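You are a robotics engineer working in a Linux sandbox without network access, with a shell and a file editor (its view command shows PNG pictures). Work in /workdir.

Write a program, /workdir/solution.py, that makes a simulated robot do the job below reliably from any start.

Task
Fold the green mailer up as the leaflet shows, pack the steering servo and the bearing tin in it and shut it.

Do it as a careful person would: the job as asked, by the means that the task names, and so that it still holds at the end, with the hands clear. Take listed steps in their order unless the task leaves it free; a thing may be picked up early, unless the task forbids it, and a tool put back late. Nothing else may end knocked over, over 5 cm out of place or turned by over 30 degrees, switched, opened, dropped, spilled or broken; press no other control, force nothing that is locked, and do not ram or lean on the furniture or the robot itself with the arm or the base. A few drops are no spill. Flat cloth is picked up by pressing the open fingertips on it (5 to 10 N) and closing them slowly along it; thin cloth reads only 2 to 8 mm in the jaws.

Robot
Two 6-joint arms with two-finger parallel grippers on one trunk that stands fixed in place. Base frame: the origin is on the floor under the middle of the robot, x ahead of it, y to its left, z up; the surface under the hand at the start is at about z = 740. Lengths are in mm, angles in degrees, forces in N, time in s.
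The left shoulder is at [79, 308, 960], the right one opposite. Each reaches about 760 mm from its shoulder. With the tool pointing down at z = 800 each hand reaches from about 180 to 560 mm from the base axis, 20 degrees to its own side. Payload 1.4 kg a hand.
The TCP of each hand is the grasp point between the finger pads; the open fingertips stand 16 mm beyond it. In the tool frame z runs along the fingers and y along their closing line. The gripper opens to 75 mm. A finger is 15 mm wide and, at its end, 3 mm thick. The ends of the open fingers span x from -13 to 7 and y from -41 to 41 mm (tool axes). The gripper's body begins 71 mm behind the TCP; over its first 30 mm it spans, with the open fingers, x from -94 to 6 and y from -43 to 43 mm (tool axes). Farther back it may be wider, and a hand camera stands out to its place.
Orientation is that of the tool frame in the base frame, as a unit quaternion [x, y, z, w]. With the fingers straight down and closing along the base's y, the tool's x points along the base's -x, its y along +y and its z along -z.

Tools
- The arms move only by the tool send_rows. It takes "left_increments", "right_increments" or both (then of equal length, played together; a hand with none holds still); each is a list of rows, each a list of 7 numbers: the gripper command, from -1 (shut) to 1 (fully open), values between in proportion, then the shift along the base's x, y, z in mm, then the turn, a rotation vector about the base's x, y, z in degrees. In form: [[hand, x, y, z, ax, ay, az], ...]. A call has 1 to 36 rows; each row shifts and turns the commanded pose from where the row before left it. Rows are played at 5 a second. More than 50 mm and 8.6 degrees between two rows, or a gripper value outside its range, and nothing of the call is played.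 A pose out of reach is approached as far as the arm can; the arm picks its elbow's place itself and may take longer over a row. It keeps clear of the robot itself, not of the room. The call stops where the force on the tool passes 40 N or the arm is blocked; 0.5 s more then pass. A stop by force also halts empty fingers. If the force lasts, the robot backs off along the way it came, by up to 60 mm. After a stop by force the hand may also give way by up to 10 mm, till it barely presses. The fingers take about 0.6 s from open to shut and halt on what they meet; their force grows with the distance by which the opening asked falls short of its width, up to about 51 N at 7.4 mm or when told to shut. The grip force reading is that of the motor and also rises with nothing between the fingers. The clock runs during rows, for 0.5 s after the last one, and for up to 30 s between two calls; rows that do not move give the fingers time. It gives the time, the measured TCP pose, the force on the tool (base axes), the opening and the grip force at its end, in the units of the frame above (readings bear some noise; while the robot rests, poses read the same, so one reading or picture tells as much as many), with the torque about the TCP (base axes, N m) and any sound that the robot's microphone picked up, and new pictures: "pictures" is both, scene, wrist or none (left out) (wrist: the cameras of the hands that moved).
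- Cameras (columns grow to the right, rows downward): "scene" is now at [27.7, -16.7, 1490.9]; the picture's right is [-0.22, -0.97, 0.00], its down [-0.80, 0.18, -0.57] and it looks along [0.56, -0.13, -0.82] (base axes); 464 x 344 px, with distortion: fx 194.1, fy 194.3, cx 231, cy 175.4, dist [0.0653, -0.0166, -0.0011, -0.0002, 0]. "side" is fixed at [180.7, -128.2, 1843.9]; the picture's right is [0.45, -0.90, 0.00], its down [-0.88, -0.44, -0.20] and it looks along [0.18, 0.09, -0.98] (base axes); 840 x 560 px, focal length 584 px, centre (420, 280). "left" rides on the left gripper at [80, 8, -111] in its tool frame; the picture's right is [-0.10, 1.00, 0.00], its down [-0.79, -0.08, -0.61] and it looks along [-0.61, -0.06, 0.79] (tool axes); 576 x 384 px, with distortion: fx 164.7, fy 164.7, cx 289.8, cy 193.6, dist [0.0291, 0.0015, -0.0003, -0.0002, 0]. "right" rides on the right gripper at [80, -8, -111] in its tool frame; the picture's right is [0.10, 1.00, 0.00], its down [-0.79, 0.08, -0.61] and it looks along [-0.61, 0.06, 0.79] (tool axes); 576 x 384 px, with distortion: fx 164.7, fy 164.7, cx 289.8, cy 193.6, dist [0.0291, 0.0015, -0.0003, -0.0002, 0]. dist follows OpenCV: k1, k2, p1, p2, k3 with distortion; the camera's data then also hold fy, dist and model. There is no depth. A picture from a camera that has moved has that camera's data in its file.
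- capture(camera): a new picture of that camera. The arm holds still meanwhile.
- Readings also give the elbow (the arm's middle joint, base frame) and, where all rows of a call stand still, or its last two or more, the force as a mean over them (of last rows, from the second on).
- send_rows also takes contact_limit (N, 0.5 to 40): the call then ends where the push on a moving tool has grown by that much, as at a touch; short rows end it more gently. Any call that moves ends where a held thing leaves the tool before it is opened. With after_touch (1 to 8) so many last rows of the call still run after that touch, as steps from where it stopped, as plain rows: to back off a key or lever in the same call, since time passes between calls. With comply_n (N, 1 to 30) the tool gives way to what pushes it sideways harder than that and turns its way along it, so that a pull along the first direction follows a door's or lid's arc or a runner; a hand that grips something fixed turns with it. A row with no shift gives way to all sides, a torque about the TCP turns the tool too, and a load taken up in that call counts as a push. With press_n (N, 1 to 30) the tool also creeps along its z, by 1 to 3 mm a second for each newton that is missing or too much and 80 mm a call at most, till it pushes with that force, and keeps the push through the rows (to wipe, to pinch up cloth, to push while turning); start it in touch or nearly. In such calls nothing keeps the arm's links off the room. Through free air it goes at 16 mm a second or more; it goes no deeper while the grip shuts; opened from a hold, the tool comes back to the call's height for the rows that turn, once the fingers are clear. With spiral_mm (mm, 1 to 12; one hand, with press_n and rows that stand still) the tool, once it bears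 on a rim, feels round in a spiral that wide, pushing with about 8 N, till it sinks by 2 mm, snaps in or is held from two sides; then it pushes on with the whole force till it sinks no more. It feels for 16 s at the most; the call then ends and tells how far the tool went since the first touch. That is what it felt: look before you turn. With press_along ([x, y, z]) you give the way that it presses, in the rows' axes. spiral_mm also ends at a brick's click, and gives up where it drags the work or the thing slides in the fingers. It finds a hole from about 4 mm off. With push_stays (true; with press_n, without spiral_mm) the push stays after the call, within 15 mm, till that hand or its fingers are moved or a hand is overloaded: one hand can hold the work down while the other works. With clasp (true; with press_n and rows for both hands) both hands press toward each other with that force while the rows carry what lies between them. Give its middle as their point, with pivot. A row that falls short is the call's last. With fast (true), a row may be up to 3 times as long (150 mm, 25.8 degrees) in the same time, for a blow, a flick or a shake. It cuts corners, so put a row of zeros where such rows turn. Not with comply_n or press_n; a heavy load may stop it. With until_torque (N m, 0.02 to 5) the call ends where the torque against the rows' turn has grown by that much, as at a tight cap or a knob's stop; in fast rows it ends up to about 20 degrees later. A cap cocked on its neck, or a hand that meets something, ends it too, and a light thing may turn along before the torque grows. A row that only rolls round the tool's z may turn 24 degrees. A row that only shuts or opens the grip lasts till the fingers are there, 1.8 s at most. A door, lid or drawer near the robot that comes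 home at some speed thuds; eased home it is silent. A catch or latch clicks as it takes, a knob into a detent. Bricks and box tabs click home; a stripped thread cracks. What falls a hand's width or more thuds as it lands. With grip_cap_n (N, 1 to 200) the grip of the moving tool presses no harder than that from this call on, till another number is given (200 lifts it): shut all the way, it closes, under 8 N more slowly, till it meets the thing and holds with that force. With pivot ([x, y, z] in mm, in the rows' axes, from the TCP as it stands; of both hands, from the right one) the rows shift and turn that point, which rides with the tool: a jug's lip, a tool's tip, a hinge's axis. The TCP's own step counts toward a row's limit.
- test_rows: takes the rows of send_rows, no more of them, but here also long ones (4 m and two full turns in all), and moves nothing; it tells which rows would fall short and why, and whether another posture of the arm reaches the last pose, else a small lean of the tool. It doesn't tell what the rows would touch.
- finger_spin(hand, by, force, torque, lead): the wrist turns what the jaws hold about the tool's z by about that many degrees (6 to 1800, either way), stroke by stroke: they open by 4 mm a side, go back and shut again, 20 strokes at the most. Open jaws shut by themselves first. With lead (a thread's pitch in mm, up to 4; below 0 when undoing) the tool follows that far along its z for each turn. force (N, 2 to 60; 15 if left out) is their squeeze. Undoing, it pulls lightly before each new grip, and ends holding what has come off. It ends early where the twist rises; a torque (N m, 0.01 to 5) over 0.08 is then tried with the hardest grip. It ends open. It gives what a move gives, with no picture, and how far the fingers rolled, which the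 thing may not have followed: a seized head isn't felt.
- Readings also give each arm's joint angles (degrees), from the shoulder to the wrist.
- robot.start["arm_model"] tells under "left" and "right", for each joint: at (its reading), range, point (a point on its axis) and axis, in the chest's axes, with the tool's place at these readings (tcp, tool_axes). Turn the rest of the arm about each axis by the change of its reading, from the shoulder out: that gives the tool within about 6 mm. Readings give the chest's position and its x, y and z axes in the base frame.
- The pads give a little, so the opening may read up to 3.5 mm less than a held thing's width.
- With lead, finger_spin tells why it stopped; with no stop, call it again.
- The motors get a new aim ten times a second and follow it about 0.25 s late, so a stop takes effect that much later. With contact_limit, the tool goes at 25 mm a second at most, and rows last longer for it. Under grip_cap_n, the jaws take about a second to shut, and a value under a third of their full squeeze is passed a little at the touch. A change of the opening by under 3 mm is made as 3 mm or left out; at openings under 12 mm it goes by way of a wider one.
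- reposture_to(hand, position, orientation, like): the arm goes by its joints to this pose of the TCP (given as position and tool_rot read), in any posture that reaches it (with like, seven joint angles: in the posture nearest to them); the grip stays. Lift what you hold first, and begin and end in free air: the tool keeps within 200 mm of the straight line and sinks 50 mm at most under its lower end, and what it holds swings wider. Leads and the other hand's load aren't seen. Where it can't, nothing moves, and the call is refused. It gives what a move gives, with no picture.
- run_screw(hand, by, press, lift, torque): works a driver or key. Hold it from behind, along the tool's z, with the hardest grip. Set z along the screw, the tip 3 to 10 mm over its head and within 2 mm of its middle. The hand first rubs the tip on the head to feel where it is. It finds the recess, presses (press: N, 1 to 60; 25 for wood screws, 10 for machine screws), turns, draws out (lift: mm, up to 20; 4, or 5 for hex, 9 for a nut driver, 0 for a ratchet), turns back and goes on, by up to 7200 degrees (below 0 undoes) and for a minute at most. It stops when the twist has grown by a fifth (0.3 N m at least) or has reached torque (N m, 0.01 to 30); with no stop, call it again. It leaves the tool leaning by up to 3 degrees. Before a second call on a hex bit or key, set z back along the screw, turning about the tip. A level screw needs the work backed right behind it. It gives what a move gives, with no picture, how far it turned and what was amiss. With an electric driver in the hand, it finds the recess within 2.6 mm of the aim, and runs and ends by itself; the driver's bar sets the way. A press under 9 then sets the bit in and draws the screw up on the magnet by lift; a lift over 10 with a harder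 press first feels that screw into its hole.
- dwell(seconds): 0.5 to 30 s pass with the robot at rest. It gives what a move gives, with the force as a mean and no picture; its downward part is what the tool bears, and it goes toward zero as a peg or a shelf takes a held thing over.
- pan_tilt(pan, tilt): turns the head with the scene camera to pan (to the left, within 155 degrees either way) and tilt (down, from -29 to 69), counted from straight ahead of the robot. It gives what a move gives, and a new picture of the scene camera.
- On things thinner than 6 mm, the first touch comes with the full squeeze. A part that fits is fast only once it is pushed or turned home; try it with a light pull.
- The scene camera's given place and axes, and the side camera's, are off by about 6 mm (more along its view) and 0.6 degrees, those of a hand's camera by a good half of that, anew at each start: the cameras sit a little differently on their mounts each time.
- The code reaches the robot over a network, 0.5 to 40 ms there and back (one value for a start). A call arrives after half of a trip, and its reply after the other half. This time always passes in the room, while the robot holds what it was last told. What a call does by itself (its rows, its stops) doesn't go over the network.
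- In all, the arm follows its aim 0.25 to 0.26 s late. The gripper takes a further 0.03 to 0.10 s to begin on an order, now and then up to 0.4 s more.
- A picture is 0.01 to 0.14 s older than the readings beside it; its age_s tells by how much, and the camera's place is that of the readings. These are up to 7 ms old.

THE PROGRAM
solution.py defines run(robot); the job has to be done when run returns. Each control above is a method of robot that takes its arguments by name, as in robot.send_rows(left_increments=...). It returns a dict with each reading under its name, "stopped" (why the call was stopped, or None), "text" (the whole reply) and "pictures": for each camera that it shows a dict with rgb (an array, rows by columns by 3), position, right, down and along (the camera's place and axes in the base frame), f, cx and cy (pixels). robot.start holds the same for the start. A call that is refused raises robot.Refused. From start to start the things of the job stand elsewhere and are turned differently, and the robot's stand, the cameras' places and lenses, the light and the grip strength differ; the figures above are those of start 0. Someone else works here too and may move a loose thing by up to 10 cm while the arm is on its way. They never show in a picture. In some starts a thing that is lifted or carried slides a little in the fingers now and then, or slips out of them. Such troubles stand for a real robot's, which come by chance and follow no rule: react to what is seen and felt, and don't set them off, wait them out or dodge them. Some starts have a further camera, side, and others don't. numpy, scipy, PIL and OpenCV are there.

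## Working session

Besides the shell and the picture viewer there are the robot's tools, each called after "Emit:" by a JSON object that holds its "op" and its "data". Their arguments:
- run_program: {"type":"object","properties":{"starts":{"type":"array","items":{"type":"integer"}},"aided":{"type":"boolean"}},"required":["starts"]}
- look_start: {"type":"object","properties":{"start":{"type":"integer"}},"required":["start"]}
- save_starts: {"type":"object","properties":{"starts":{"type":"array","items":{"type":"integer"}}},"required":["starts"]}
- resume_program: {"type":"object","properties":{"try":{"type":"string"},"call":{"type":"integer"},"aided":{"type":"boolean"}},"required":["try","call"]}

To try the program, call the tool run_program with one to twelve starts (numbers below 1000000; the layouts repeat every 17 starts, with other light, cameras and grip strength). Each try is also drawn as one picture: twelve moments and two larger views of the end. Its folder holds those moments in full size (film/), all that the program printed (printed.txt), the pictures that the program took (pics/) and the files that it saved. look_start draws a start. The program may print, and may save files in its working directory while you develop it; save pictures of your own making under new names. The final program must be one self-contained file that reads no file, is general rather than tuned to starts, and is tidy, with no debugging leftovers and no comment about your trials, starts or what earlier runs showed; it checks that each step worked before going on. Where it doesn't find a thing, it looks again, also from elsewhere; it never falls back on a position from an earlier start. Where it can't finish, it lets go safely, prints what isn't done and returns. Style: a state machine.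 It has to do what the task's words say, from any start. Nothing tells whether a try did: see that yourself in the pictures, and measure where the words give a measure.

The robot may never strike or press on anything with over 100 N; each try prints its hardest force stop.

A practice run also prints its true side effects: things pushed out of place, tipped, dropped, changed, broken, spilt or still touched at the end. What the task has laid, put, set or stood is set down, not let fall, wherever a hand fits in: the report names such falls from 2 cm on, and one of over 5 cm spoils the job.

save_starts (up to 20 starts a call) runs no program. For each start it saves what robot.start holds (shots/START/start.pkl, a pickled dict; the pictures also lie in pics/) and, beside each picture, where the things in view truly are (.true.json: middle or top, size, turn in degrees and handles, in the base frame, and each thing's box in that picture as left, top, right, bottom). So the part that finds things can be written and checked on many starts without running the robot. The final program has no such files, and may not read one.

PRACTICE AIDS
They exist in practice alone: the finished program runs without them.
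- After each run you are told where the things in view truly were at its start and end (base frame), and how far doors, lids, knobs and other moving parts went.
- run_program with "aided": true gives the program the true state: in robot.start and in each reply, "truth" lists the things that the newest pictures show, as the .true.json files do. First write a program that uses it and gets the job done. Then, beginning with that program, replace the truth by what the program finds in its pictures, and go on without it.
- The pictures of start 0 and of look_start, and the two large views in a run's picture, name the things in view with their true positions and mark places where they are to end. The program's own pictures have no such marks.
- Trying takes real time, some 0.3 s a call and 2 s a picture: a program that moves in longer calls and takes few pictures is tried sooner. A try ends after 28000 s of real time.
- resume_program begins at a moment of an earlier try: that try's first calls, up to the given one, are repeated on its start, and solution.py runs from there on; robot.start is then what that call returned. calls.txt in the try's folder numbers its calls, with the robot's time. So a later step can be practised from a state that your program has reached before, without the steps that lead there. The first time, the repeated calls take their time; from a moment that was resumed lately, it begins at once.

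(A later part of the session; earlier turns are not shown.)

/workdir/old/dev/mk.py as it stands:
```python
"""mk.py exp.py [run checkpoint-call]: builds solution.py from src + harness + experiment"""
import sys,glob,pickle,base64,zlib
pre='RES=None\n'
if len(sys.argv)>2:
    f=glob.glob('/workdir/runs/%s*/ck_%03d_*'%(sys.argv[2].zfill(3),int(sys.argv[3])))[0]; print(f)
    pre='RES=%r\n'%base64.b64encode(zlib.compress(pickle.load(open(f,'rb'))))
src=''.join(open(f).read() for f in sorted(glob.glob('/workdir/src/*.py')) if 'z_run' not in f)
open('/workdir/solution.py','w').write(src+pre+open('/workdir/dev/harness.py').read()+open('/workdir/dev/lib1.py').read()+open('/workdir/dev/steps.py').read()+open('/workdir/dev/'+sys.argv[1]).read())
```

```bash
cd /workdir && cat src/h_fold.py src/i_lid.py
```

```text
# ------------------------------------------------------------------ steps: folding
# A crease holds stiffly till it cracks, and then springs back by about two fifths. So each one is
# cracked first, then folded far beyond its angle and held there for a while.

class Folding(Layout):
    """The front and back walls, the ears and the rolled side walls."""

    def crack_front(self):
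        """Pinches the front wall between its edge and the base, and rocks the hand to bend it up."""
        m, hand = self.mailer, self.lid_side()
        x, axis, inward = -35 * np.sign(m.axes[0, 0]), -m.axes[:, 0], m.axes[:, 1]

        def pinch(angle, gap=0):
            heel = m.to_world([x, np.interp(angle, [12, 25], [-49, -52]), 2.5])
            edge = m.copy(front=angle).point("front", x, -113 - gap)
            return (heel + edge) / 2, frame(toward(np.cross(axis, edge - heel), -EZ), x * m.axes[:, 0]), (heel - edge) / 2

        def rocked(angle):
            tip, tool, to_heel = pinch(angle)
            lift = np.interp(angle, [0, 17, 25, 35], [0, 6, 5, 2.5])
            push = load(-(22 + lift) * EZ, to_heel) + load(lift * turn(axis, angle) @ EZ + 5 * inward, -to_heel)
            return Way(tip, tool, push=push, rows=1)

        tip, tool, to_heel = pinch(0, 6)
        self.approach(hand, tip + 70 * EZ, tool, 70)
        self.confirm(hand)
        self.descend(hand, tip + 8 * EZ, tool, 20)
        self.go(hand, Way(tip, rows=2), Way(push=load(-7 * EZ, 0.3 * to_heel)), Way(rows=1))
        tip, tool, to_heel = pinch(0)
        self.go(hand, Way(tip, tool, 58, rows=4), Way(rows=2), Way(push=load(-22 * EZ, 0.8 * to_heel) + load(5 * inward), rows=4), grip_cap_n=5)
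        self.go(hand, Way(opening=45, rows=1), Way(rows=3), *map(rocked, range(2, 41, 4)), grip_cap_n=15)
        self.go(hand, Way(opening=72, push=RELAXED, rows=4), Way(hand.aimed()[0] + 60 * EZ), grip_cap_n=FULL_GRIP)
        m.angles["front"] = 10

    def fold_front(self):
        m, holder = self.mailer, self.lid_side()
        hand, x = self.other(holder), 40 * np.sign(m.axes[0, 0])
        tool = self.lean(hand, 40, 0, 0)
        self.press(holder, m.to_world([0, 40, CARD]), self.lean(holder, 35, 10, 30), 15)
        self.approach(hand, m.to_world([x, -151, 90]), tool, 0)
        self.descend(hand, m.to_world([x, -125, 6]), tool, 40)
        self.go(hand, Way(m.to_world([x, -98, 4]), rows=4), Way(rows=1))
        self.go(hand, *[self.behind("front", a, "front", x, -100, tool) for a in np.linspace(15, 148, 30)], Way(rows=2))
        self.rig.wait(20)
        m.angles["front"] = 85
        self.go(hand, *[self.behind("front", a, "front", x, -100, tool, 0) for a in range(140, 59, -8)], Way(m.to_world([x, -110, 90])))
        self.lift_off(holder, 80)

    def crack_back(self):
        """Holds the back wall down and tips the base up by the front wall."""
        m, holder = self.mailer, self.lid_side()
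        hand = self.other(holder)
        tool = self.over_front(hand, 0)
        self.press(holder, m.to_world([0, 88, CARD]), self.lean(holder, 48, 9, -8), 18)
        grip = self.grip_front(hand, -24 * np.sign(m.axes[0, 0]), 26, tool, check=False)
        way = self.tipping("back", grip, tool, 0.42)
        self.go(hand, *[way(a, np.interp(a, [0, 16, 28], [0, 3.5, 1.2])) for a in np.arange(2, 41, 2.5)], Way(rows=2))
        self.rig.wait(5)
        self.go(hand, *[way(a, 0) for a in np.linspace(36, 20, 5)], Way(opening=30, rows=3))
        tip, tool = hand.aimed()
        self.rig.move({hand: [hand.eased(tip + 45 * EZ - 15 * m.axes[:, 1], tool)],
                       holder: [Way(push=RELAXED, rows=4), Way(m.to_world([0, 110, 70]))]})
        return ("raise_back",)

    def raise_back(self):
        """Holds the base down, which lifts the cracked lid, and raises the lid from under its far end."""
        m, hand = self.mailer, self.lid_side()
        holder, far = self.other(hand), np.sign(m.axes[0, 0])

        def way(angle, effort=1):
            return self.behind("back", angle, "tuck", 10 * far, 232, self.lean(hand, np.interp(angle, [25, 70], [50, 55]), 10, 0), effort)

        self.press(holder, m.to_world([15 * far, 22, CARD]), self.lean(holder, 15, 5, 0), 15, check=False)
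        self.mailer.angles["back"] = max(m.angles["back"], 10)
        self.observe(hand)
        m = self.mailer
        if m.angles["back"] < 4:
            raise Trouble("the lid still lies flat")
        self.approach(hand, m.to_world([-15 * far, 295, 70]), way(0).tool, 0)
        self.go(hand, Way(m.to_world([-15 * far, 290, 10])), Way(rows=1))
        self.rig.settle([hand])
        self.go(hand, Way(m.to_world([-15 * far, 285, 5])), Way(m.to_world([10 * far, 238, 5]), rows=5), Way(rows=1))
        self.go(hand, *map(way, range(9, 73, 3)), Way(rows=2))
        self.rig.wait(10)
        m.angles["back"] = 34
        self.go(hand, *[way(a, 0) for a in range(67, 26, -5)], Way(m.to_world([-15 * far, 290, 100])))
        self.lift_off(holder, 100)

    def fold_back(self):
        m, hand, holder = self.mailer, self.left, self.right

        def way(angle, effort=1, gap=0):
            tool = self.lean(hand, 60, np.interp(angle, [40, 90], [8.6, -5.2]), np.interp(angle, [40, 80, 140], [-15, -8, -42]))
            pushing = self.behind("back", angle, "lid", np.interp(angle, [65, 100], [-100, -50]), 172, tool, effort, gap)
            down = -m.copy(back=angle).placements()["back"][0][:, 1]
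            return pushing._replace(push=pushing.push + 0.5 * norm(pushing.push) * down)

        start, out = min(m.angles["back"], 65), self.outward(hand)
        self.press(holder, m.to_world([113, -29, CARD]), self.lean(holder, 50, 6, -5), 21)
        first = way(start - 10, 0, 4)
        self.approach(hand, first.tip + 70 * out + 15 * EZ, first.tool, 0)
        self.go(hand, Way(first.tip, rows=5), *map(way, np.arange(start - 6, 151, 4)), Way(rows=2))
        self.rig.wait(20)
        m.angles["back"] = 85
        self.go(hand, *[way(a, 0) for a in range(144, 69, -6)], Way(way(72).tip + 90 * out + 10 * EZ))
        self.lift_off(holder, 50)

    def fold_ears(self, hand, walls):
        m, holder, s, out = self.mailer, self.other(hand), -hand.side, 45 * self.outward(hand)

        def way(wall, angle, effort=1, gap=0):
            name, y, leans = (wall + "_ear" + hand.mark, *((72, [-20, 5, 17]) if wall == "back" else (-72, [22, 0, -12])))
            tool = self.lean(hand, np.interp(angle, [30, 90], [28, 36]), np.interp(angle, [20, 90, 135], leans), -78)
            return self.behind(name, angle, name, 125 * s, y, tool, effort, gap)

        self.press(holder, m.to_world([-20 * s, 10, CARD]), self.lean(holder, 35, 12, 88), 15)
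        for wall in walls:
            first = way(wall, 0, 0, 9)
            if wall == walls[0]:
                self.approach(hand, first.tip + 1.3 * out + 50 * EZ, first.tool, 0)
            self.descend(hand, first.tip + out, first.tool, 10)
            self.go(hand, Way(first.tip, rows=4), Way(rows=1), *[way(wall, a) for a in range(0, 139, 6)], Way(rows=2))
            self.rig.wait(12)
            m.angles[wall + "_ear" + hand.mark] = 84
            self.go(hand, *[way(wall, a, 0) for a in range(130, 59, -10)], Way(way(wall, 60).tip + 1.3 * out + 10 * EZ))
        self.lift_off(holder, 8)

    def make_side(self, hand):
        """Raises a side wall, rolls it over the ears and clicks its tabs into the base."""
        holder, outer = self.other(hand), "outer" + hand.mark
        tool, cracked = self.lean(holder, 30, 6, 90), self.mailer.angles[outer] > 9
        if not cracked:
            self.press(hand, self.mailer.to_world([-128 * hand.side, -10, CARD]), self.lean(hand, 50, 36, -27), 12)
        grip = self.grip_front(holder, 47 * hand.side, 20, tool, upright=True, check=cracked)
        if not cracked:
            self.crack_side(hand, self.tipping(outer, grip, tool, 0.8))
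        self.go(holder, Way(push=-8 * EZ), Way(rows=1))
        self.observe(hand)
        if self.mailer.angles[outer] < 6:
            raise Trouble(f"the {hand.hand} side flap still lies flat")
        if self.mailer.angles["back"] < 82:
            self.right_back(hand)
        self.roll_side(hand)
        self.click_side(hand)
        self.release_front(holder)

    def crack_side(self, hand, way):
        """Tips the box by its front wall while the hand holds its side flap down."""
        m, tipper, s = self.mailer, self.other(hand), -hand.side
        self.go(tipper, *[way(a, np.interp(a, [0, 16, 28], [0, 3, 2])) for a in np.arange(2, 48, 2.5)], Way(rows=2))
        self.rig.wait(6)
        self.go(tipper, *[way(a, 0) for a in np.linspace(43, 24, 5)])
        self.go(hand, Way(push=RELAXED, rows=4), Way(m.to_world([130 * s, -14, 28]), rows=3), Way(rows=1),
                Way(m.to_world([165 * s, -30, 60]), rows=3), Way(m.to_world([220 * s, -10, 110])))
        self.go(tipper, *[way(a, 0) for a in np.linspace(20, 0, 6)])
        m.angles["outer" + hand.mark] = 14

    def right_back(self, hand):
        """Pushes the back wall upright by a wing, so that the side wall can roll over its ear."""
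        m, out, tool = self.mailer, self.outward(hand), self.lean(hand, 55, -5, -10)

        def way(angle, effort, gap=0):
            return self.behind("back", angle, "wing" + hand.mark, -103 * hand.side, 168, tool, effort, gap)

        first = way(min(m.angles["back"], 76) - 6, 0, 3)
        self.approach(hand, first.tip + 60 * out, tool, 0)
        self.go(hand, Way(first.tip, rows=4), *[way(a, 0.3) for a in range(72, 93, 4)], Way(rows=2))
        m.angles["back"] = 86
        self.go(hand, *[way(a, 0) for a in range(88, 75, -4)], Way(way(76, 0).tip + 90 * out))

    def roll_side(self, hand):
        """One finger carries the flap's end up, over and down; the other comes down outside the wall."""
        m, s, out = self.mailer, -hand.side, self.outward(hand)
        outer, top, inner = [name + hand.mark for name in ("outer", "top", "inner")]

        def way(a):
            rolled = m.copy(**{outer: min(a, 91), top: np.clip(a - 91, 0, 90), inner: max(a - 181, 0)})
            tool = self.lean(hand, np.interp(a, [30, 90, 165, 200, 240], [50, 42, 35, 15, 0]),
                             np.interp(a, [25, 70], [8, 30]), np.interp(a, [90, 200], [-10, 0]))
            normal, across = rolled.normal(inner), toward(tool[:, 1], out)
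            pad = rolled.point(inner, 197 * s, -8) - normal * (6 * abs(tool[:, 0] @ normal) + max(0, -3 * across @ normal))
            pad[2] = max(pad[2] - np.interp(a, [215, 240, 255], [0, 4, 0]), TABLE + 6 + stand_off(tool, EZ))
            room = (92.2 + np.interp(a, [180, 215, 245, 270], [14, 8, 6, 0]) - s * m.to_own(pad)[0]) / (across @ out)
            opening = np.interp(a, [45, 95], [0, 72]) if a < 150 else np.clip(room, 0, 72)
            force = np.interp(a, [10, 90, 112, 125, 180], [0.3, 1, 3.5, 1.8, 2.5]) * normal
            if a > 181:
                force = np.interp(a, [180, 200, 215, 240], [2.5, 4, 2.5, 0]) * normal * EZ
            return Way(pad + across * opening / 2, tool, opening, force, rows=1)

        start = min(m.angles[outer], 60)
        first = way(start - 7)
        self.approach(hand, first.tip + 50 * out + 70 * EZ, first.tool, first.opening)
        self.go(hand, Way(first.tip + 45 * out + 4 * EZ), Way(first.tip + 38 * out, rows=2))
        self.go(hand, Way(first.tip, rows=5), Way(rows=1))
        for angles in (np.linspace(start - 3, 90, 22), np.linspace(95, 165, 15), np.linspace(169, 200, 9), np.linspace(206, 245, 8)):
            self.go(hand, *map(way, angles), Way(rows=2))
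        m.angles.update({name + hand.mark: angle for name, angle in LOCKED.items()}, front=89, back=89)

    def click_side(self, hand):
        """Squeezes the double wall, then slides down it with an ever lighter grip till its tabs click."""
        m, tool = self.mailer, self.lean(hand, 0, 30, 0)

        def astride(width, height, opening, push=0):
            return Way(m.to_world([-hand.side * (92.2 - width / 2), -8, height]), tool, opening, -push * EZ, rows=2)

        self.rig.heard = ""
        self.go(hand, astride(28, 22, 28), astride(20, 22, 20), astride(10, 22, 0), Way(rows=5), grip_cap_n=FULL_GRIP)
        for grip in (8, 9, 12, 6, 15):
            self.go(hand, astride(10, 22, 0, 10), astride(10, 12, 0, min(2 * grip, 20))._replace(rows=6), Way(rows=2), grip_cap_n=grip)
            if self.rig.heard.count("click") >= 2:
                break
            self.go(hand, astride(10, 16, 0), Way(opening=15, rows=1), Way(rows=4), astride(12, 24, 15))
            self.go(hand, astride(10, 22, 0), Way(rows=6))
        if "click" in self.rig.heard:
            self.locked.add(hand)
        self.go(hand, astride(10, 22, 0), astride(10, 24, 35), Way(rows=2))
        clear = hand.aimed()[0] + 62 * EZ - 15 * m.axes[:, 1]
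        self.go(hand, Way(clear), Way(clear + 110 * self.outward(hand) + 18 * EZ, self.lean(hand, 15, 15, 0)), grip_cap_n=FULL_GRIP)


# ------------------------------------------------------------------ steps: the lid

TUCK_FOLD = 122  # how far the tuck flap is bent while the lid comes down


def cradle(mailer, flap, x, y, tool, gap):
    """A waypoint with one finger on the outer face of a flap of the lid and the other gap behind the lid."""
    normal, lid = mailer.normal(flap), mailer.normal("lid")
    across = toward(tool[:, 1], -lid)
    pad = mailer.point(flap, x, y) - normal * (6 * abs(tool[:, 0] @ normal) + max(0, -3 * across @ normal))
    opening = min(60, ((pad - mailer.point("lid", 0, 113)) @ lid + gap + 6 * abs(tool[:, 0] @ lid)) / -(across @ lid))
    return Way(pad + across * opening / 2, tool, opening, rows=1)


class Closing(Folding):
    """The wings, the tuck flap and the lid."""

    def fold_wing(self, hand):
        """Pinches a wing against the lid."""
        m, holder, out = self.mailer, self.other(hand), self.outward(hand)
        wing, tool = "wing" + hand.mark, self.lean(hand, 58, 0, 90)

        def way(angle, effort=1):
            folded = m.copy(**{wing: angle})
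            force = effort * np.interp(angle, [0, 15, 30, 110, 130], [0, 4, 2, 3, 0]) * folded.normal(wing)
            gap = np.interp(angle, [0, 85, 110, 130], [45, 20, 10, 0])
            return cradle(folded, wing, -115 * hand.side, 174, tool, gap)._replace(push=force)

        self.press(holder, m.to_world([0, -8, CARD]), self.lean(holder, 30, 10, 90), 15)
        first = way(-14, 0)
        self.approach(hand, first.tip + 70 * out + vec(-40, 0, 20), tool, first.opening)
        self.go(hand, Way(first.tip + 50 * out), Way(first.tip, rows=4), Way(rows=1))
        for angles in (range(-8, 41, 4), range(46, 107, 6), np.linspace(111, 151, 9)):
            self.go(hand, *map(way, angles), Way(rows=2))
        self.rig.wait(15)
        m.angles[wing] = 87
        self.go(hand, *[way(a, 0) for a in range(143, 69, -12)], Way(way(71).tip + 70 * out + 10 * EZ))
        self.go(holder, Way(push=RELAXED, rows=3), Way(m.to_world([0, -33, 80])))

    def beside_lid(self, hand, angle):
        """Tool axes for reaching in from the side to the lid's end, rolled by that angle with the lid."""
        return turn(self.mailer.axes[:, 0], angle) @ self.lean(hand, 53, 0, 90)

    def crack_tuck(self):
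        """Takes the tuck flap by its faces and twists it forward."""
        m, hand, holder = self.mailer, self.right, self.left

        def way(angle, effort=1):
            bent = m.copy(lid=m.angles["lid"] + effort * np.interp(angle, [0, 15, 40, 80], [0, 2, -2, -8]), tuck=angle)
            tool = self.beside_lid(hand, bent.angles["back"] - 90 + bent.angles["lid"] + angle)
            push = np.interp(angle, [0, 15, 80], [0, 1.5, 3]) * m.axes[:, 1] - np.interp(angle, [0, 8], [0, 3]) * EZ
            return Way(bent.point("tuck", 48, 250, CARD / 2), tool, push=effort * push, rows=1)

        self.grip_front(holder, -53, 20, self.lean(holder, 27, 0, 90), opening=25)
        self.go(holder, Way(push=-5 * EZ), Way(rows=1))
        first = way(m.angles["tuck"], 0)
        self.approach(hand, first.tip + 80 * self.outward(hand) + vec(-40, 0, 35), first.tool, 40)
        self.go(hand, Way(first.tip - 40 * first.tool[:, 2]), Way(first.tip, rows=4), Way(opening=0, rows=2), Way(rows=3))
        if not 1 < hand.width < 9:
            raise Trouble("the tuck flap isn't in the jaws")
        self.go(hand, *map(way, np.arange(m.angles["tuck"] + 4, 79, 4)), Way(rows=2))
        self.rig.wait(6)
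        last, m.angles["tuck"] = way(42, 0), 38
        self.go(hand, *[way(a, 0) for a in (64, 57, 49, 42)], Way(opening=25, rows=2), Way(last.tip - 55 * last.tool[:, 2]))
        self.release_front(holder)

    def shut(self):
        """One hand bends the tuck flap in, the other takes it over and lowers the lid, the first presses it home."""
        self.fork_tuck(self.right)
        self.lower_lid(self.left)
        self.press_lid(self.right, self.left)

    def fork_tuck(self, hand):
        """Bends the tuck flap down with one finger on its face and the other before its edge."""
        m = self.mailer
        lid, start = m.angles["lid"], m.angles["tuck"]

        def way(angle, lower, force, slack):
            bent, lag = m.copy(lid=lid + lower, tuck=angle), np.interp(angle, [40, 90, TUCK_FOLD], [62, 66, 80])
            tool, flap = self.beside_lid(hand, m.angles["back"] - 90 + lid + lower + angle - lag), bent.placements()["tuck"][0]
            opening = 23 * np.sin(np.radians(lag)) + 3 * np.cos(np.radians(lag)) + slack
            pad = bent.point("tuck", -42 * hand.side, 247.5) - flap[:, 2] * 6 * abs(tool[:, 0] @ flap[:, 2])
            push = force * unit(np.interp(angle, [80, 115], [0.15, 0.3]) * m.axes[:, 1] - EZ)
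            return Way(pad + toward(tool[:, 1], flap[:, 1]) * opening / 2, tool, opening, push, rows=1)

        def bending(angle):
            lower = np.interp(angle - start, [0, 8, 60], [2, 6, 5])
            return way(angle, lower, np.interp(angle - start, [0, 10, 36, 62, 84], [1, 2.5, 3.4, 3.8, 4.6]), 1.5)

        first = way(start, 0, 0, 9)
        up = toward(unit(np.cross(m.axes[:, 0], first.tool[:, 1])), EZ)
        self.approach(hand, first.tip + 35 * up + 90 * self.outward(hand), first.tool, first.opening)
        self.confirm(hand)
        self.go(hand, Way(first.tip + 35 * up), Way(first.tip + 8 * up, rows=4), Way(rows=1))
        self.rig.settle([hand])
        for angles in np.array_split(np.linspace(start, TUCK_FOLD, 22), 5):
            self.go(hand, *map(bending, angles), Way(rows=2))
        m.angles.update(tuck=TUCK_FOLD, lid=lid + 5)

    def lower_lid(self, hand):
        """Takes the bent flap and the lid between the fingers and carries them down till the flap is in the box."""
        m, helper, out = self.mailer, self.other(hand), self.outward(hand)

        def way(lid):
            lowered = m.copy(lid=lid)
            push = np.interp(lid, [3, 15, 25], [0, 1, 0]) * lowered.normal("lid") - np.interp(lid, [18, 35, 55], [6, 3, 2]) * EZ
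            return cradle(lowered, "tuck", -45 * hand.side, 253, self.beside_lid(hand, 0.87 * lid - 22), 0)._replace(push=push)

        first = way(m.angles["lid"])
        up = toward(unit(np.cross(m.axes[:, 0], first.tool[:, 1])), EZ)
        self.approach(hand, first.tip + 70 * out + 45 * up, first.tool, first.opening + 24)
        self.go(hand, Way(first.tip + 10 * out + 36 * up), Way(first.tip, rows=4), Way(rows=1))
        self.rig.settle([hand])
        self.go(hand, Way(opening=first.opening, rows=4), Way(push=-3 * EZ, rows=2))
        (tip, tool), normal = helper.aimed(), m.normal("tuck")
        self.go(helper, Way(push=RELAXED, rows=2), Way(tip - 18 * normal, rows=3),
                Way(tip - 40 * normal - 110 * out, turn(m.axes[:, 0], -30) @ tool))
        for angles in (np.linspace(m.angles["lid"] + 6, 30, 8), np.linspace(34, 54, 6), np.linspace(57, 68, 4)):
            self.go(hand, *map(way, angles), Way(rows=2))
        m.angles["lid"] = 68

    def press_lid(self, hand, carrier=None):
        """Presses the lid down flat; a hand that carries it lets go once it is held."""
        m, tool, start = self.mailer, self.lean(hand, 50, 0, 90), self.mailer.angles["lid"]

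        def way(angle, effort):
            return self.behind("lid", angle, "lid", -35 * hand.side, 180, tool, effort)

        first = way(start - 8, 0)
        self.go(hand, Way(first.tip + 60 * self.outward(hand) + 50 * EZ, tool, 0), Way(first.tip, rows=4), way(start - 4, 1), way(start, 1), Way(rows=1))
        if carrier:
            (tip, axes), out = carrier.aimed(), self.outward(carrier)
            self.go(carrier, Way(opening=carrier.opening + 12, push=RELAXED, rows=3),
                    Way(tip + 45 * out - 10 * axes[:, 2], opening=carrier.opening + 16, rows=5),
                    Way(tip + 110 * out - 10 * axes[:, 2] + 20 * EZ, turn(m.axes[:, 0], -15) @ axes))
        self.go(hand, *[way(a, 2) for a in np.linspace(start + 2, 90, 8)], Way(push=-10 * EZ), Way(rows=2))
        self.rig.wait(15)
        m.angles.update(lid=90, tuck=90)
        self.lift_off(hand, 60)
```

```bash
cd /workdir && cat src/j_pack.py src/k_job.py src/z_run.py
```

```text
# ------------------------------------------------------------------ steps: the things

GRIP_HEIGHT = 7.5  # of the fingertips over what a thing lies on


class Packing(Closing):
    """Finding the things, putting them out of the way, and putting them in the box."""

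    def seek(self, thing):
        """Looks over the table with the scene camera, then with each hand's."""
        self.park(*self.hands)
        if thing.spot(self.rig.survey(), vec(450, 0), 600, 4):
            return
        for hand in self.hands:
            for x, y in ((380, 400), (450, 260), (300, 230)):
                self.go(hand, hand.eased(vec(x, y * hand.side, TABLE + 200), posture(hand.side, 10, 0, 30), 0), Way(rows=2), pace=40)
                if thing.spot(self.rig.look(hand), vec(x + 100, (y - 100) * hand.side), 250, 3):
                    return
            self.park(hand)
        raise Trouble(f"the {thing.name} isn't in sight")

    def grasp_on(self, hand, thing):
        """The best waypoint for taking the thing across its width, the fingers sloping by 35 degrees."""
        ways = [turn(EZ, thing.yaw + a) @ EX for a in (range(0, 360, 15) if thing.round else (0, 180))]
        away = (thing.place - self.mailer.origin) / max(norm(thing.place - self.mailer.origin), 1)
        near = np.interp(norm(thing.place - self.mailer.origin), [200, 350], [1.5, 0])
        for way in sorted(ways, key=lambda way: way @ (near * away - EX)):
            grasp = Way(thing.place + way + GRIP_HEIGHT * EZ, frame(0.7 * way - EZ, -way), 70)
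            above = grasp._replace(tip=grasp.tip + 80 * EZ)
            if hand.reaches([grasp, above], 8) and (above.tip + above.tool @ CAMERA)[0] > STAND + 60:
                return grasp
        raise Trouble(f"the {thing.name} is out of reach")

    def pick(self, thing):
        """Looks at the thing from just above till it lies as aimed at, and takes it. Gives the hand."""
        hand = self.left if thing.place[1] > self.mailer.origin[1] else self.right
        grasp = self.grasp_on(hand, thing)
        self.approach(hand, grasp.tip + 90 * EZ, grasp.tool, grasp.opening)
        for _ in range(5):
            self.go(hand, Way(grasp.tip + 42 * EZ, grasp.tool), Way(rows=1))
            self.rig.settle([hand])
            view, aimed = self.rig.look(hand), grasp
            if not (thing.spot(view, thing.place, 130, 2) and thing.spot(view, thing.place, 10, 1)):
                raise Trouble(f"the {thing.name} isn't where it was seen")
            grasp = self.grasp_on(hand, thing)
            if norm(grasp.tip - aimed.tip) < 6 and norm(to_rotvec(grasp.tool @ aimed.tool.T)) < 16:
                break
        else:
            raise Trouble(f"the {thing.name} doesn't lie still")
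        self.go(hand, Way(grasp.tip + 24 * EZ, grasp.tool, rows=3), Way(grasp.tip, rows=4), Way(rows=1))
        self.held = hand, thing, grasp
        self.carry(Way(opening=0, rows=2), Way(rows=5), grip_cap_n=20)
        return hand

    def carry(self, *ways, **options):
        """Moves the hand that holds a thing and checks that it still does."""
        hand, thing, _ = self.held
        self.go(hand, *ways, **options)
        if not thing.width - 12 < hand.width < thing.width + 14:
            self.held, thing.place = None, None
            raise Trouble(f"the {thing.name} isn't in the jaws")

    def set_down(self, tip):
        """Lowers the held thing onto what lies under it, lets go and rises."""
        hand, thing, _ = self.held
        self.carry(Way(tip - EZ, rows=4), Way(rows=1))
        self.held, thing.place = None, vec(*tip[:2], TABLE)
        thing.yaw = np.degrees(np.arctan2(*hand.aimed()[1][1::-1, 0]))
        self.go(hand, Way(opening=hand.width + 10, rows=1), Way(rows=3))
        self.go(hand, Way(tip + 30 * EZ), Way(tip + 75 * EZ), grip_cap_n=FULL_GRIP)

    def clear(self, thing):
        """Carries a thing, just over the table, to a free place at the side."""
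        hand = self.pick(thing)
        grid, room = self.table.grid, self.table.room
        astray = np.maximum(0, 70 - room) * 5 + np.maximum(0, 435 - hand.side * grid[..., 1]) * 8
        astray += 0.3 * norm(grid - vec(405, 435 * hand.side, TABLE), axis=2) + 3 * np.maximum(0, abs(grid[..., 0] - 430) - 35)
        spot = grid[np.unravel_index(astray.argmin(), astray.shape)] + GRIP_HEIGHT * EZ
        self.carry(Way(hand.aimed()[0] + 12 * EZ, rows=3), Way(spot + 12 * EZ, posture(hand.side, 0, 35, 0)), Way(rows=1))
        self.set_down(spot)

    def is_packed(self, thing):
        return len(self.locked) == 2 and thing.place is not None and (abs(self.mailer.to_own(thing.place)[:2]) < (80, 52)).all()

    def pack(self, thing):
        m, hand = self.mailer, self.pick(thing)
        s, taken = -hand.side, [m.to_own(other.place)[0] for other in self.things if self.is_packed(other)]
        x, steep = 28 * (-np.sign(taken[0]) if taken else s), self.lean(hand, 0, 21, 0)
        beside, over, spot = m.to_world([190 * s, -45, 98]), m.to_world([x, -45, 98]), m.to_world([x, 3, CARD + GRIP_HEIGHT])
        tip, _ = hand.aimed()
        rise = 14 if s * m.to_own(tip)[0] > 190 else 86
        self.carry(Way(tip + rise * EZ, rows=4), Way(beside * vec(1, 1, 0) + vec(25, 0, tip[2] + rise), self.lean(hand, 0, 35, 0)))
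        self.carry(Way(beside, steep), Way(rows=1))
        self.confirm(hand)
        self.carry(Way(over), Way(rows=1), Way(m.to_world([x, -10, 78]), self.lean(hand, -4, 35, 0)), Way(spot + 18 * EZ), Way(rows=1), pace=15)
        self.rig.settle([hand], 2.5)
        self.set_down(spot)
        self.go(hand, Way(over, steep), Way(beside))

    def put_back(self):
        """Sets a held thing down where it was taken from."""
        hand, _, grasp = self.held
        tip, _ = hand.aimed()
        self.carry(Way(vec(*tip[:2], TABLE + 92)), Way(vec(*grasp.tip[:2], TABLE + 92)), Way(grasp.tip + 20 * EZ, grasp.tool))
        self.set_down(grasp.tip)


# ------------------------------------------------------------------ the state machine

class Job(Packing):
    """Each state is a method with its arguments. INSPECT picks the next step from what it sees;
    a step leads back to INSPECT, or to RECOVER if it meets with trouble."""

    TRIES = {"learn": 4, "slide": 10, "spin": 5, "crack_front": 8, "shift": 10, "seek": 8, "inspect": 150, "recover": 25}

    def __init__(self, robot):
        super().__init__(robot)
        self.state, self.tries = ("learn",), Counter()

    def run(self):
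        while self.state[0] not in ("done", "give_up"):
            self.state = self.step(*self.state)
        self.finish()

    def step(self, name, *arguments):
        key = (name, *[a for a in arguments if isinstance(a, (Hand, Thing))])
        self.tries[key] += 1
        if self.tries[key] > self.TRIES.get(name, 4):
            return "give_up", name
        try:
            return getattr(self, name)(*arguments) or ("inspect",)
        except (Trouble, self.rig.robot.Refused) as trouble:
            print(f"{name}: {trouble}")
            return ("recover",)

    def let_go(self):
        """Sets down what is held, opens the jaws and gets the hands clear."""
        if self.held:
            self.put_back()
        self.rig.move({hand: [Way(push=RELAXED), Way(opening=min(hand.width + 14, 75) if hand.width > 1 else 0, rows=3)]
                       for hand in self.hands}, grip_cap_n=FULL_GRIP)
        self.park(*self.hands)

    def finish(self):
        for _ in range(4):
            try:
                self.let_go()
                break
            except (Trouble, self.rig.robot.Refused) as trouble:
                print(f"letting go: {trouble}")
        if self.state[0] == "done":
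            print("The mailer is folded, packed and shut.")
            return
        undone = ["folding the box"] * (len(self.locked) < 2)
        undone += [f"packing the {thing.name}" for thing in self.things if not self.is_packed(thing)]
        print(f"Gave up at the step {self.state[1]}. Not done: {', '.join(undone + ['shutting the lid'])}.")

    def recover(self):
        """Lets go and finds the mailer again from afar."""
        self.upset = True
        self.let_go()
        if self.table is None:
            return ("learn",)
        self.mailer = search_place(self.mailer, [self.rig.survey()])
        return ("inspect",)

    def inspect(self):
        scene = self.observe(*self.hands)
        if self.mailer.angles["lid"] < 20:
            for thing in filter(self.is_packed, self.things):
                thing.spot(scene, self.mailer.origin, 75, 2, 0.2)
        return self.next_flat() or self.next_wall() or self.next_lid() or ("done",)

    def off(self, goal, distance, angle):
        return norm(goal.origin - self.mailer.origin) > distance or abs(wrap(goal.yaw - self.mailer.yaw)) > angle

    def short_of(self, crease, good, enough, *key):
        """Whether a crease needs more folding: below good at first, below enough after two tries."""
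        return self.mailer.angles[crease] < (good if self.tries[key] < 2 else enough)

    def next_flat(self):
        """The steps for which the mailer lies sideways."""
        angles = self.mailer.angles
        if angles["back"] > 22:
            return None
        for thing in self.things:
            if thing.place is None:
                return "seek", thing
            if abs(thing.place[1]) < 405:
                return "clear", thing
        goal = self.sideways()
        if angles["front"] < 45 and self.off(goal, 20, 180):
            return ("slide",)
        if angles["front"] < 45 and self.off(goal, np.inf, 7):
            return ("spin",)
        if angles["front"] < 6:
            return ("crack_front",)
        if self.short_of("front", 78, 70, "fold_front"):
            return ("fold_front",)
        if angles["back"] > 5:
            return ("raise_back",)
        return ("shift", goal) if self.off(goal, 30, 10) else ("crack_back",)

    def next_wall(self):
        """The steps that make the box, with its lid at the back."""
        angles = self.mailer.angles
        if len(self.locked) == 2:
            return None
        bare = all(angles[name] < 45 for name in CREASES if "ear" in name)
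        if bare and self.short_of("back", 78, 68, "fold_back"):
            goal = self.work_place(-90, 355, 245)
            return ("shift", goal) if self.off(goal, 18, 6) else ("fold_back",)
        goal = self.work_place(-90, 400, 170)
        if self.off(goal, 15, 5):
            return "shift", goal
        open_sides = [hand for hand in (self.right, self.left) if hand not in self.locked]
        for hand in open_sides:
            walls = [wall for wall in ("back", "front") if self.short_of(f"{wall}_ear{hand.mark}", 68, 55, "fold_ears", hand)]
            if walls:
                return "fold_ears", hand, walls
        return "make_side", open_sides[0]

    def next_lid(self):
        """Packing and shutting."""
        angles = self.mailer.angles
        if angles["lid"] > 55:
            return ("press_lid", self.right) if angles["lid"] < 85 else None
        goal = self.work_place(-90, 400, 170)
        if self.off(goal, 20, 6):
            return "shift", goal
        for hand in (self.right, self.left):
            if self.short_of("wing" + hand.mark, 80, 70, "fold_wing", hand):
                return "fold_wing", hand
        for thing in self.things:
            if thing.place is None:
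                return "seek", thing
            if not self.is_packed(thing):
                return "pack", thing
        return ("crack_tuck",) if angles["tuck"] < 28 else ("shut",)


def run(robot):
    Job(robot).run()
```

```bash
cd /workdir && cat src/d_sight.py; cat dev/mk.py; ls dev
```

```text
# ------------------------------------------------------------------ seeing

def washed(brightness):
    """How much of its colour a camera leaves to something this bright."""
    return np.interp(brightness, [215, 235, 255], [1, 0.8, 0.4]).astype(np.float32)


class View:
    """A picture with its camera."""

    def __init__(self, picture):
        self.position = np.array(picture["position"], float)
        self.axes = Rotation.from_matrix(np.transpose([picture[k] for k in ("right", "down", "along")])).as_matrix()
        self.focal = vec(picture["f"], picture.get("fy", picture["f"]))
        self.centre = vec(picture["cx"], picture["cy"])
        self.dist = np.array(picture.get("dist", np.zeros(5)), float)
        self.rgb = picture["rgb"].astype(np.float32)
        self.size = vec(*self.rgb.shape[1::-1])
        red, green, blue = cv2.split(cv2.GaussianBlur(self.rgb, (0, 0), 0.8))
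        total = red + green + blue + 25
        self.red = self.rgb[..., 0].copy()
        self.green, self.warm = (green - np.maximum(red, blue)) / total, (red - blue) / total
        tint = self.warm / washed(green)
        woody = (self.green < 0.01) & (tint > 0.06) & (total > 200)
        spots = level_grid((320, 580), (-500, 500), TABLE, 10)
        columns, rows = self.project(spots[self.shows(spots)]).astype(int).T
        wood = np.transpose([tint[rows, columns], green[rows, columns]])[woody[rows, columns]]
        wood_tint, wood_light = np.median(wood, 0) if len(wood) else (0.13, 170)
        self.pallor = wood_tint * washed(cv2.blur(green, (25, 25))) - self.warm
        self.light = green / wood_light  # this and pallor are against the table's wood
        self.card = self.green > 0.025
        self.wood = (abs(self.green + 0.055) < 0.065) & (tint > wood_tint - 0.045) & (self.light > 0.35)
        self.evidence = np.select([self.card, self.wood, self.light > 0.45], [1, -1, -0.5], 0).astype(np.float32)

    def ignore(self, decoys):
        """Takes green at these pixels for no sign of the mailer."""
        self.evidence[decoys & self.card] = 0

    def project(self, points):
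        own = (points - self.position) @ self.axes
        flat = own[..., :2] / np.maximum(own[..., 2:], 5)
        r2 = np.minimum((flat * flat).sum(-1, keepdims=True), 6)
        k1, k2, p1, p2, _ = self.dist
        bent = flat * (1 + k1 * r2 + k2 * r2 * r2 + 2 * (flat @ vec(p2, p1))[..., None]) + r2 * vec(p2, p1)
        return np.clip(bent * self.focal + self.centre, -4000, 4000)

    def shows(self, points, margin=3):
        pixels = self.project(points)
        own = (points - self.position) @ self.axes
        inside = ((pixels > margin) & (pixels < self.size - 1 - margin)).all(-1)
        return inside & (own[..., 2] > 20) & (np.hypot(own[..., 0], own[..., 1]) < 2.2 * own[..., 2])

    def gradient(self, points, normals):
        """Pixels that each point's image moves along its normal for a millimetre along x, y and z."""
        here = self.project(points)
        return np.stack([((self.project(points + 0.1 * e) - here) * normals).sum(1) * 10 for e in np.eye(3)], 1)


def sample(image, pixels):
    return cv2.remap(image, pixels.astype(np.float32), None, cv2.INTER_LINEAR, borderValue=0)


def cover(mailer, view):
    """The pixels that the mailer covers, at twice the picture's size."""
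    mask = np.zeros((int(view.size[1] * 2), int(view.size[0] * 2)), np.uint8)
    for name, (rot, shift) in mailer.placements().items():
        faces = [view.project((OUTLINES[name] + z * EZ) @ rot.T + shift) for z in (0, CARD)]
        a, b = [np.round((face * 2 + 0.5) * 8).astype(np.int32) for face in faces]
        for polygon in [a, b, *np.stack([a, np.roll(a, 1, 0), np.roll(b, 1, 0), b], 1)]:
            cv2.fillPoly(mask, [polygon], 255, shift=3)
    return mask


def decoys_in(view, mailer):
    """Where the view shows green that isn't the mailer, such as the leaflet's drawings."""
    own = cv2.dilate(cover(mailer, view), np.ones((11, 11)))[::2, ::2] > 0
    return cv2.dilate((view.card & ~own).astype(np.uint8), np.ones((3, 3))) > 0


def silhouette(mailer, view):
    """Points on the mailer's outline in the picture: panel, place, pixel and outward normal."""
    mask, found = cover(mailer, view), []
    for index, (name, (rot, shift)) in enumerate(mailer.placements().items()):
        points, tangents = EDGES[name]
        low, tangents = points @ rot.T + shift, tangents @ rot.T
        high = low + CARD * rot[:, 2]
        at_low, at_high = view.project(low), view.project(high)
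        normals = (view.project(low + 0.5 * tangents) - at_low)[:, ::-1] * [1, -1]
        normals /= norm(normals, axis=1, keepdims=True) + 1e-9
        outward = view.project(low + 0.5 * np.cross(tangents, rot[:, 2])) - at_low
        normals *= np.sign((outward * normals).sum(1, keepdims=True))
        upper = ((at_high - at_low) * normals).sum(1, keepdims=True) > 0
        places, pixels = np.where(upper, high, low), np.where(upper, at_high, at_low)
        beyond = pixels[:, None] + normals[:, None] * vec(1.2, 2.5, 4)[:, None]
        keep = view.shows(places) & (sample(mask, beyond * 2 + 0.5) < 60).all(1)
        found.append((np.full(keep.sum(), index), places[keep], pixels[keep], normals[keep]))
    return [np.concatenate(part) for part in zip(*found)]


def find_outline(view, pixels, normals, reach):
    """How far along each normal green card gives way to something lighter, and whether it does."""
    steps = np.arange(-reach - 3, reach + 3.01, 0.5)
    line = pixels[:, None] + normals[:, None] * steps[:, None]
    evidence, red = sample(view.evidence, line), sample(view.red, line)
    card, table = evidence > 0.5, evidence < -0.4
    c = np.arange(6, len(steps) - 6)
    rise = red[:, c + 1] - red[:, c - 1]
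    edge = (card[:, c - 6] | card[:, c - 4]) & table[:, c + 4] & table[:, c + 6]
    edge &= (rise >= np.roll(rise, 1, 1)) & (rise >= np.roll(rise, -1, 1))
    edge &= (rise > 0.2 * (red[:, c + 5] - red[:, c - 5])) & (red[:, c + 5] > 1.25 * red[:, c - 5])
    nearest = c[np.where(edge, abs(steps[c]), 1e3).argmin(1)]
    window = red[np.arange(len(pixels))[:, None], nearest[:, None] + np.arange(-5, 6)]
    dark, light = window[:, :2].mean(1, keepdims=True), window[:, -2:].mean(1, keepdims=True)
    share = np.clip((window[:, 2:-2] - dark) / np.maximum(light - dark, 1), 0, 1)
    return steps[nearest] + 1.75 - 0.5 * share.sum(1), edge.any(1)


def robust_step(jacobian, misses, scale, spread, drift):
    """A Gauss-Newton step that discounts outliers. The unknowns are already drift from their expected values."""
    prior, step = np.diag(1 / spread**2), np.zeros(len(spread))
    for widen in (3, 1, 1, 1, 1):
        weights = 0.25 / (scale**2 + ((misses - jacobian @ step) / widen) ** 2)
        information = jacobian.T @ (jacobian * weights[:, None]) + prior
        step = np.linalg.solve(information, jacobian.T @ (weights * misses) - prior @ drift)
    return step, information


def place_camera(mailer, view, reaches, shift, tilt):
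    """Moves the view's camera, by about shift and tilt, till the mailer's outline fits. Gives the covariance, or None."""
    position, axes, drift, spread = view.position, view.axes, np.zeros(7), np.repeat([shift, tilt, 0.3], [3, 3, 1])
    for reach in reaches:
        _, places, pixels, normals = silhouette(mailer, view)
        if len(places) < 60:
            return None
        misses, seen = find_outline(view, pixels, normals, reach)
        places, misses = places[seen], misses[seen] - drift[6]
        gradient = view.gradient(places, normals[seen])
        jacobian = np.hstack([-gradient, -np.radians(np.cross(places - view.position, gradient)), np.ones((len(places), 1))])
        step, information = robust_step(jacobian, misses, max(0.5, reach / 6), spread, drift)
        drift += step
        view.position, view.axes = position + drift[:3], from_rotvec(drift[3:6]) @ axes
    if (abs(misses - jacobian @ step) < 0.7).sum() < max(100, 0.7 * len(misses)):
        return None
    return np.linalg.inv(information)[:6, :6]


def levers(mailer, panels, places, creases):
    """How each place moves with the mailer's x, y and yaw and with each of these creases."""
    moves = [np.broadcast_to(EX, places.shape), np.broadcast_to(EY, places.shape), np.radians(np.cross(EZ, places - mailer.origin))]
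    for name in creases:
        point, axis = mailer.crease(name)
        carried = np.array([name in lineage(other) for other in NAMES])[panels]
        moves.append(np.radians(np.cross(axis, places - point)) * carried[:, None])
    return np.stack(moves, 2)


def track(mailer, views, creases=(), reaches=(20, 14, 10, 6, 4, 3, 3)):
    """Fits the mailer's place and the angles of these creases to the views."""
    own = 3 + len(creases)
    spread = np.concatenate([vec(15, 15, 6), np.full(len(creases), 15.0)] + [vec(0.7, 0.7, 0.7, 0.15, 0.15, 0.15, 0.3)] * len(views))
    drift, fitted = np.zeros(len(spread)), mailer
    for reach in reaches:
        blocks, all_misses = [], []
        for i, view in enumerate(views):
            panels, places, pixels, normals = silhouette(fitted, view)
            if not len(places):
                continue
            misses, seen = find_outline(view, pixels, normals, reach)
            panels, places, gradient = panels[seen], places[seen], view.gradient(places[seen], normals[seen])
            block, camera = np.zeros((len(places), len(spread))), slice(own + 7 * i, own + 7 * i + 7)
            block[:, :own] = (gradient[:, None] @ levers(fitted, panels, places, creases))[:, 0]
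            block[:, camera] = np.hstack([-gradient, -np.radians(np.cross(places - view.position, gradient)), np.ones((len(places), 1))])
            blocks.append(block)
            all_misses.append(misses[seen] - block[:, camera] @ drift[camera])
        step, information = robust_step(np.vstack(blocks), np.concatenate(all_misses), max(0.5, reach / 6), spread, drift)
        drift += step
        fitted = Mailer(mailer.origin + vec(*drift[:2], 0), mailer.yaw + drift[2], mailer.angles)
        for name, change in zip(creases, drift[3:]):
            fitted.angles[name] = np.clip(fitted.angles[name] + change, -8, 100)
    return fitted


def agreement(mailer, views):
    """Square millimetres of card that the views show where this mailer would be, less what they show else."""
    outlines, total = mailer.outlines(), 0
    points, cuts = np.vstack(outlines), np.cumsum([len(outline) for outline in outlines])[:-1]
    for view in views:
        mask = np.zeros(view.evidence.shape, np.uint8)
        for polygon in np.split(np.round(view.project(points) * 8).astype(np.int32), cuts):
            cv2.fillPoly(mask, [polygon], 1, shift=3)
        pixel = 1.2 * (view.position[2] - TABLE) / view.focal[0]
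        total += cv2.mean(view.evidence, mask)[0] * cv2.countNonZero(mask) * pixel**2
    return total


def search_place(mailer, views):
    """Shifts and turns the mailer, by ever smaller steps, while it agrees better with the views."""
    score = agreement(mailer, views)
    for step in (32, 16, 8, 4, 2):
        for _ in range(12):
            options = [mailer.moved(*(sign * step * e)) for e in np.diag([1, 1, 0.4]) for sign in (1, -1)]
            scores = [agreement(option, views) for option in options]
            if max(scores) <= score:
                break
            mailer, score = options[np.argmax(scores)], max(scores)
    return mailer


def search_creases(mailer, views, creases):
    """Tries these creases at every angle. Each keeps its angle unless another agrees clearly better."""
    expected = mailer.angles
    for name in creases * 2:
        options = [mailer] + [mailer.copy(**{name: angle}) for angle in range(0, 91, 6)]
        doubt = 70 if mailer.is_raised(name) else 200
        mailer = max(options, key=lambda m: agreement(m, views) - doubt * abs(m.angles[name] - expected[name]) ** 0.5)
    return mailer


def recognise(guesses, views, doubtful, fixed):
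    """The mailer as the views show it, from the best of these guesses. Doubtful creases may be at any angle."""
    found = [search_place(search_creases(search_place(guess, views), views, doubtful), views) for guess in guesses]
    best = found[np.argmax([agreement(mailer, views) - 400 * rank for rank, mailer in enumerate(found)])]
    free = [name for name in CREASES if best.is_raised(name) and name not in fixed and "top" not in name]
    return track(best, views, free, (8, 6, 4, 3, 3))


def share_seen(mailer, views):
    """Of what the views show where the mailer is meant to be, how much is card rather than table."""
    masks = [cv2.erode(cover(mailer, view), np.ones((5, 5)))[::2, ::2] > 0 for view in views]
    card = sum(view.card[mask].sum() for view, mask in zip(views, masks))
    return card / (card + sum(view.wood[mask].sum() for view, mask in zip(views, masks)) + 50)


def top_view(view, image, grid):
    """The image laid out on a level grid of places."""
    return sample(image.astype(np.float32), np.where(view.shows(grid, 0)[..., None], view.project(grid), -9))


def level_grid(xs, ys, height, pitch):
    return np.stack(np.meshgrid(np.arange(*xs, pitch), np.arange(*ys, pitch), [height], indexing="ij"), -1)[:, :, 0]


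def stencil(outlines, pitch, half):
    """A square grid, half cells from its middle to each side, that is 1 within the outlines."""
    shape = np.zeros((2 * half + 1,) * 2, np.uint8)
    for outline in outlines:
        cv2.fillPoly(shape, [np.round((outline[:, 1::-1] / pitch + half) * 8).astype(np.int32)], 1, shift=3)
    return shape


def find_blank(view):
    """The flat blank's rough place, and how well it matches, up to 1."""
    pitch, half = 5, 62
    grid = level_grid(*FIELD, TABLE + CARD, pitch)
    plan = np.pad(top_view(view, 1.0 * view.card - view.wood, grid), half)
    best = (-np.inf,)
    for yaw in range(-180, 180, 3):
        shape = stencil(Mailer([0, 0, 0], yaw).outlines(), pitch, half)
        pattern = (2.0 * shape - cv2.dilate(shape, np.ones((7, 7)))).astype(np.float32)
        _, score, _, (column, row) = cv2.minMaxLoc(cv2.matchTemplate(plan, pattern, cv2.TM_CCORR))
        best = max(best, (score / abs(pattern).sum(), yaw, row, column))
    score, yaw, row, column = best
    return Mailer(grid[row, column] - CARD * EZ, yaw), score


class Table:
    """Where the table's top is free: from near to far in its middle, and by how much around each place."""

    def __init__(self, view, mailer, things):
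        pitch = 5
        self.grid = level_grid(*FIELD, TABLE, pitch)
        blank = cv2.dilate(cover(mailer, view), np.ones((13, 13)))[::2, ::2] > 0
        free = top_view(view, view.wood | blank, self.grid) > 0.5
        for place in [thing.place for thing in things if thing.place is not None]:
            free |= norm(self.grid - place, axis=2) < 55
        free = cv2.medianBlur(free.astype(np.uint8), 5)
        self.room = cv2.distanceTransform(free, cv2.DIST_L2, 3) * pitch
        xs, taken = self.grid[:, 0, 0], free[:, abs(self.grid[0, :, 1]) < 180].mean(1) < 0.9
        middle = mailer.origin[0] + 70
        self.near, self.far = xs[taken & (xs < middle)].max(initial=0), xs[taken & (xs > middle)].min(initial=xs[-1])


class Thing:
    """A thing to be packed. Its solid is given by points around its middle, lying with its length along x."""

    def __init__(self, name, solid, width, round_):
        self.name, self.solid, self.width, self.round = name, np.array(solid, float), width, round_
        self.place, self.yaw, self.match = None, 0.0, 0.0

    def marks(self, view):
        """Two maps of the picture: where it looks like the thing, and where it shows the thing's own sign."""
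        if self.round:
            pale = np.clip((view.pallor - 0.02) / 0.03, 0, 1) * ~view.card
            return pale * (view.light > 0.3), pale * (view.light > 0.5)
        dark = np.clip((0.7 - view.light) / 0.25, 0, 1) * ~view.card
        return dark, (view.green < -0.13) & (view.warm > 0.15)

    def spot(self, view, around, span, pitch, enough=0.42):
        """Looks for the thing within span of a place, and tells whether it is there. If not, its place is unknown."""
        half, middle = int(56 / pitch), vec(*around[:2], TABLE + self.solid[:, 2].mean())
        across = vec(-1, 1) * (span + half * pitch)
        grid = level_grid(middle[0] + across, middle[1] + across, middle[2], pitch)
        like, sign, ground = [top_view(view, image, grid) for image in (*self.marks(view), view.wood | view.card)]
        best = (-np.inf,)
        for yaw in [0] if self.round else range(0, 180, 4):
            rays = self.solid @ turn(EZ, yaw).T + vec(*middle[:2], TABLE) - view.position
            shadow = (view.position + rays * (middle - view.position)[2] / rays[:, 2:] - middle)[:, :2]
            inside = stencil([cv2.convexHull(shadow.astype(np.float32))[:, 0]], pitch, half)
            away = cv2.distanceTransform(1 - inside, cv2.DIST_L2, 3) * pitch
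            rim, ring = (away > 0) & (away < 10), (away > 14) & (away < 26)
            means = [cv2.matchTemplate(image, (zone / zone.sum()).astype(np.float32), cv2.TM_CCORR)
                     for image, zone in ((like, inside), (like, rim), (sign, inside), (ground, ring))]
            match = (means[0] - means[1]) * np.minimum(means[2] / 0.08, 1) * np.minimum(means[3] + 0.1, 1) ** 3
            _, score, _, (column, row) = cv2.minMaxLoc(match)
            best = max(best, (score, yaw, row, column))
        self.match, self.yaw, row, column = best
        self.place = vec(*grid[row + half, column + half, :2], TABLE) if self.match > enough else None
        return self.place is not None


def things_to_pack():
    servo = [(x, y, z) for x in (-21, 21) for y in (-14, 14) for z in (0, 20)]
    tin = [(23 * np.cos(a), 23 * np.sin(a), 16) for a in np.radians(range(0, 360, 15))]
    return [Thing("steering servo", servo, 30, False), Thing("bearing tin", tin, 47, True)]


"""mk.py [-r run.start:call ...] [-x 'python code' | -f file] | final : builds solution.py"""
import sys,glob,pickle,base64,re
a=sys.argv[1:]; files=sorted(glob.glob('/workdir/src/*.py'))
if a==['final']: open('/workdir/solution.py','w').write(''.join(open(f).read() for f in files)); sys.exit()
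res={}; post=''
for x in a:
    m=re.fullmatch(r'(\d+)\.(\d+):(\d+)',x)
    if m:
        d='/workdir/runs/%03d_start%s'%(int(m[1]),m[2]); f=sorted(glob.glob(d+'/ck_%04d_*'%int(m[3])))[0]
        L=pickle.load(open(d+'/log.pkl','rb')); l=[l['r'] for l in L if l['n']<=int(m[3]) and 'left_position' in l['r']][-1]
        res[(l['time'],*l['left_position'],*l['right_position'])]=base64.b64encode(pickle.load(open(f,'rb')))
if '-f' in a: post+=open(a[a.index('-f')+1]).read()
if '-x' in a: post+=a[a.index('-x')+1]+'\n'
open('/workdir/solution.py','w').write(''.join(open(f).read() for f in files if 'z_run' not in f)+'RES=%r\n'%res+open('/workdir/dev/harness.py').read()+post)
cam.py
dry.py
ed.py
fit0.py
geo.py
harness.py
kin.py
lg.py
load.py
mk.py
ob.py
orient.py
plan.py
reg.py
reobs.py
replay.py
sheet.py
sum.py
```

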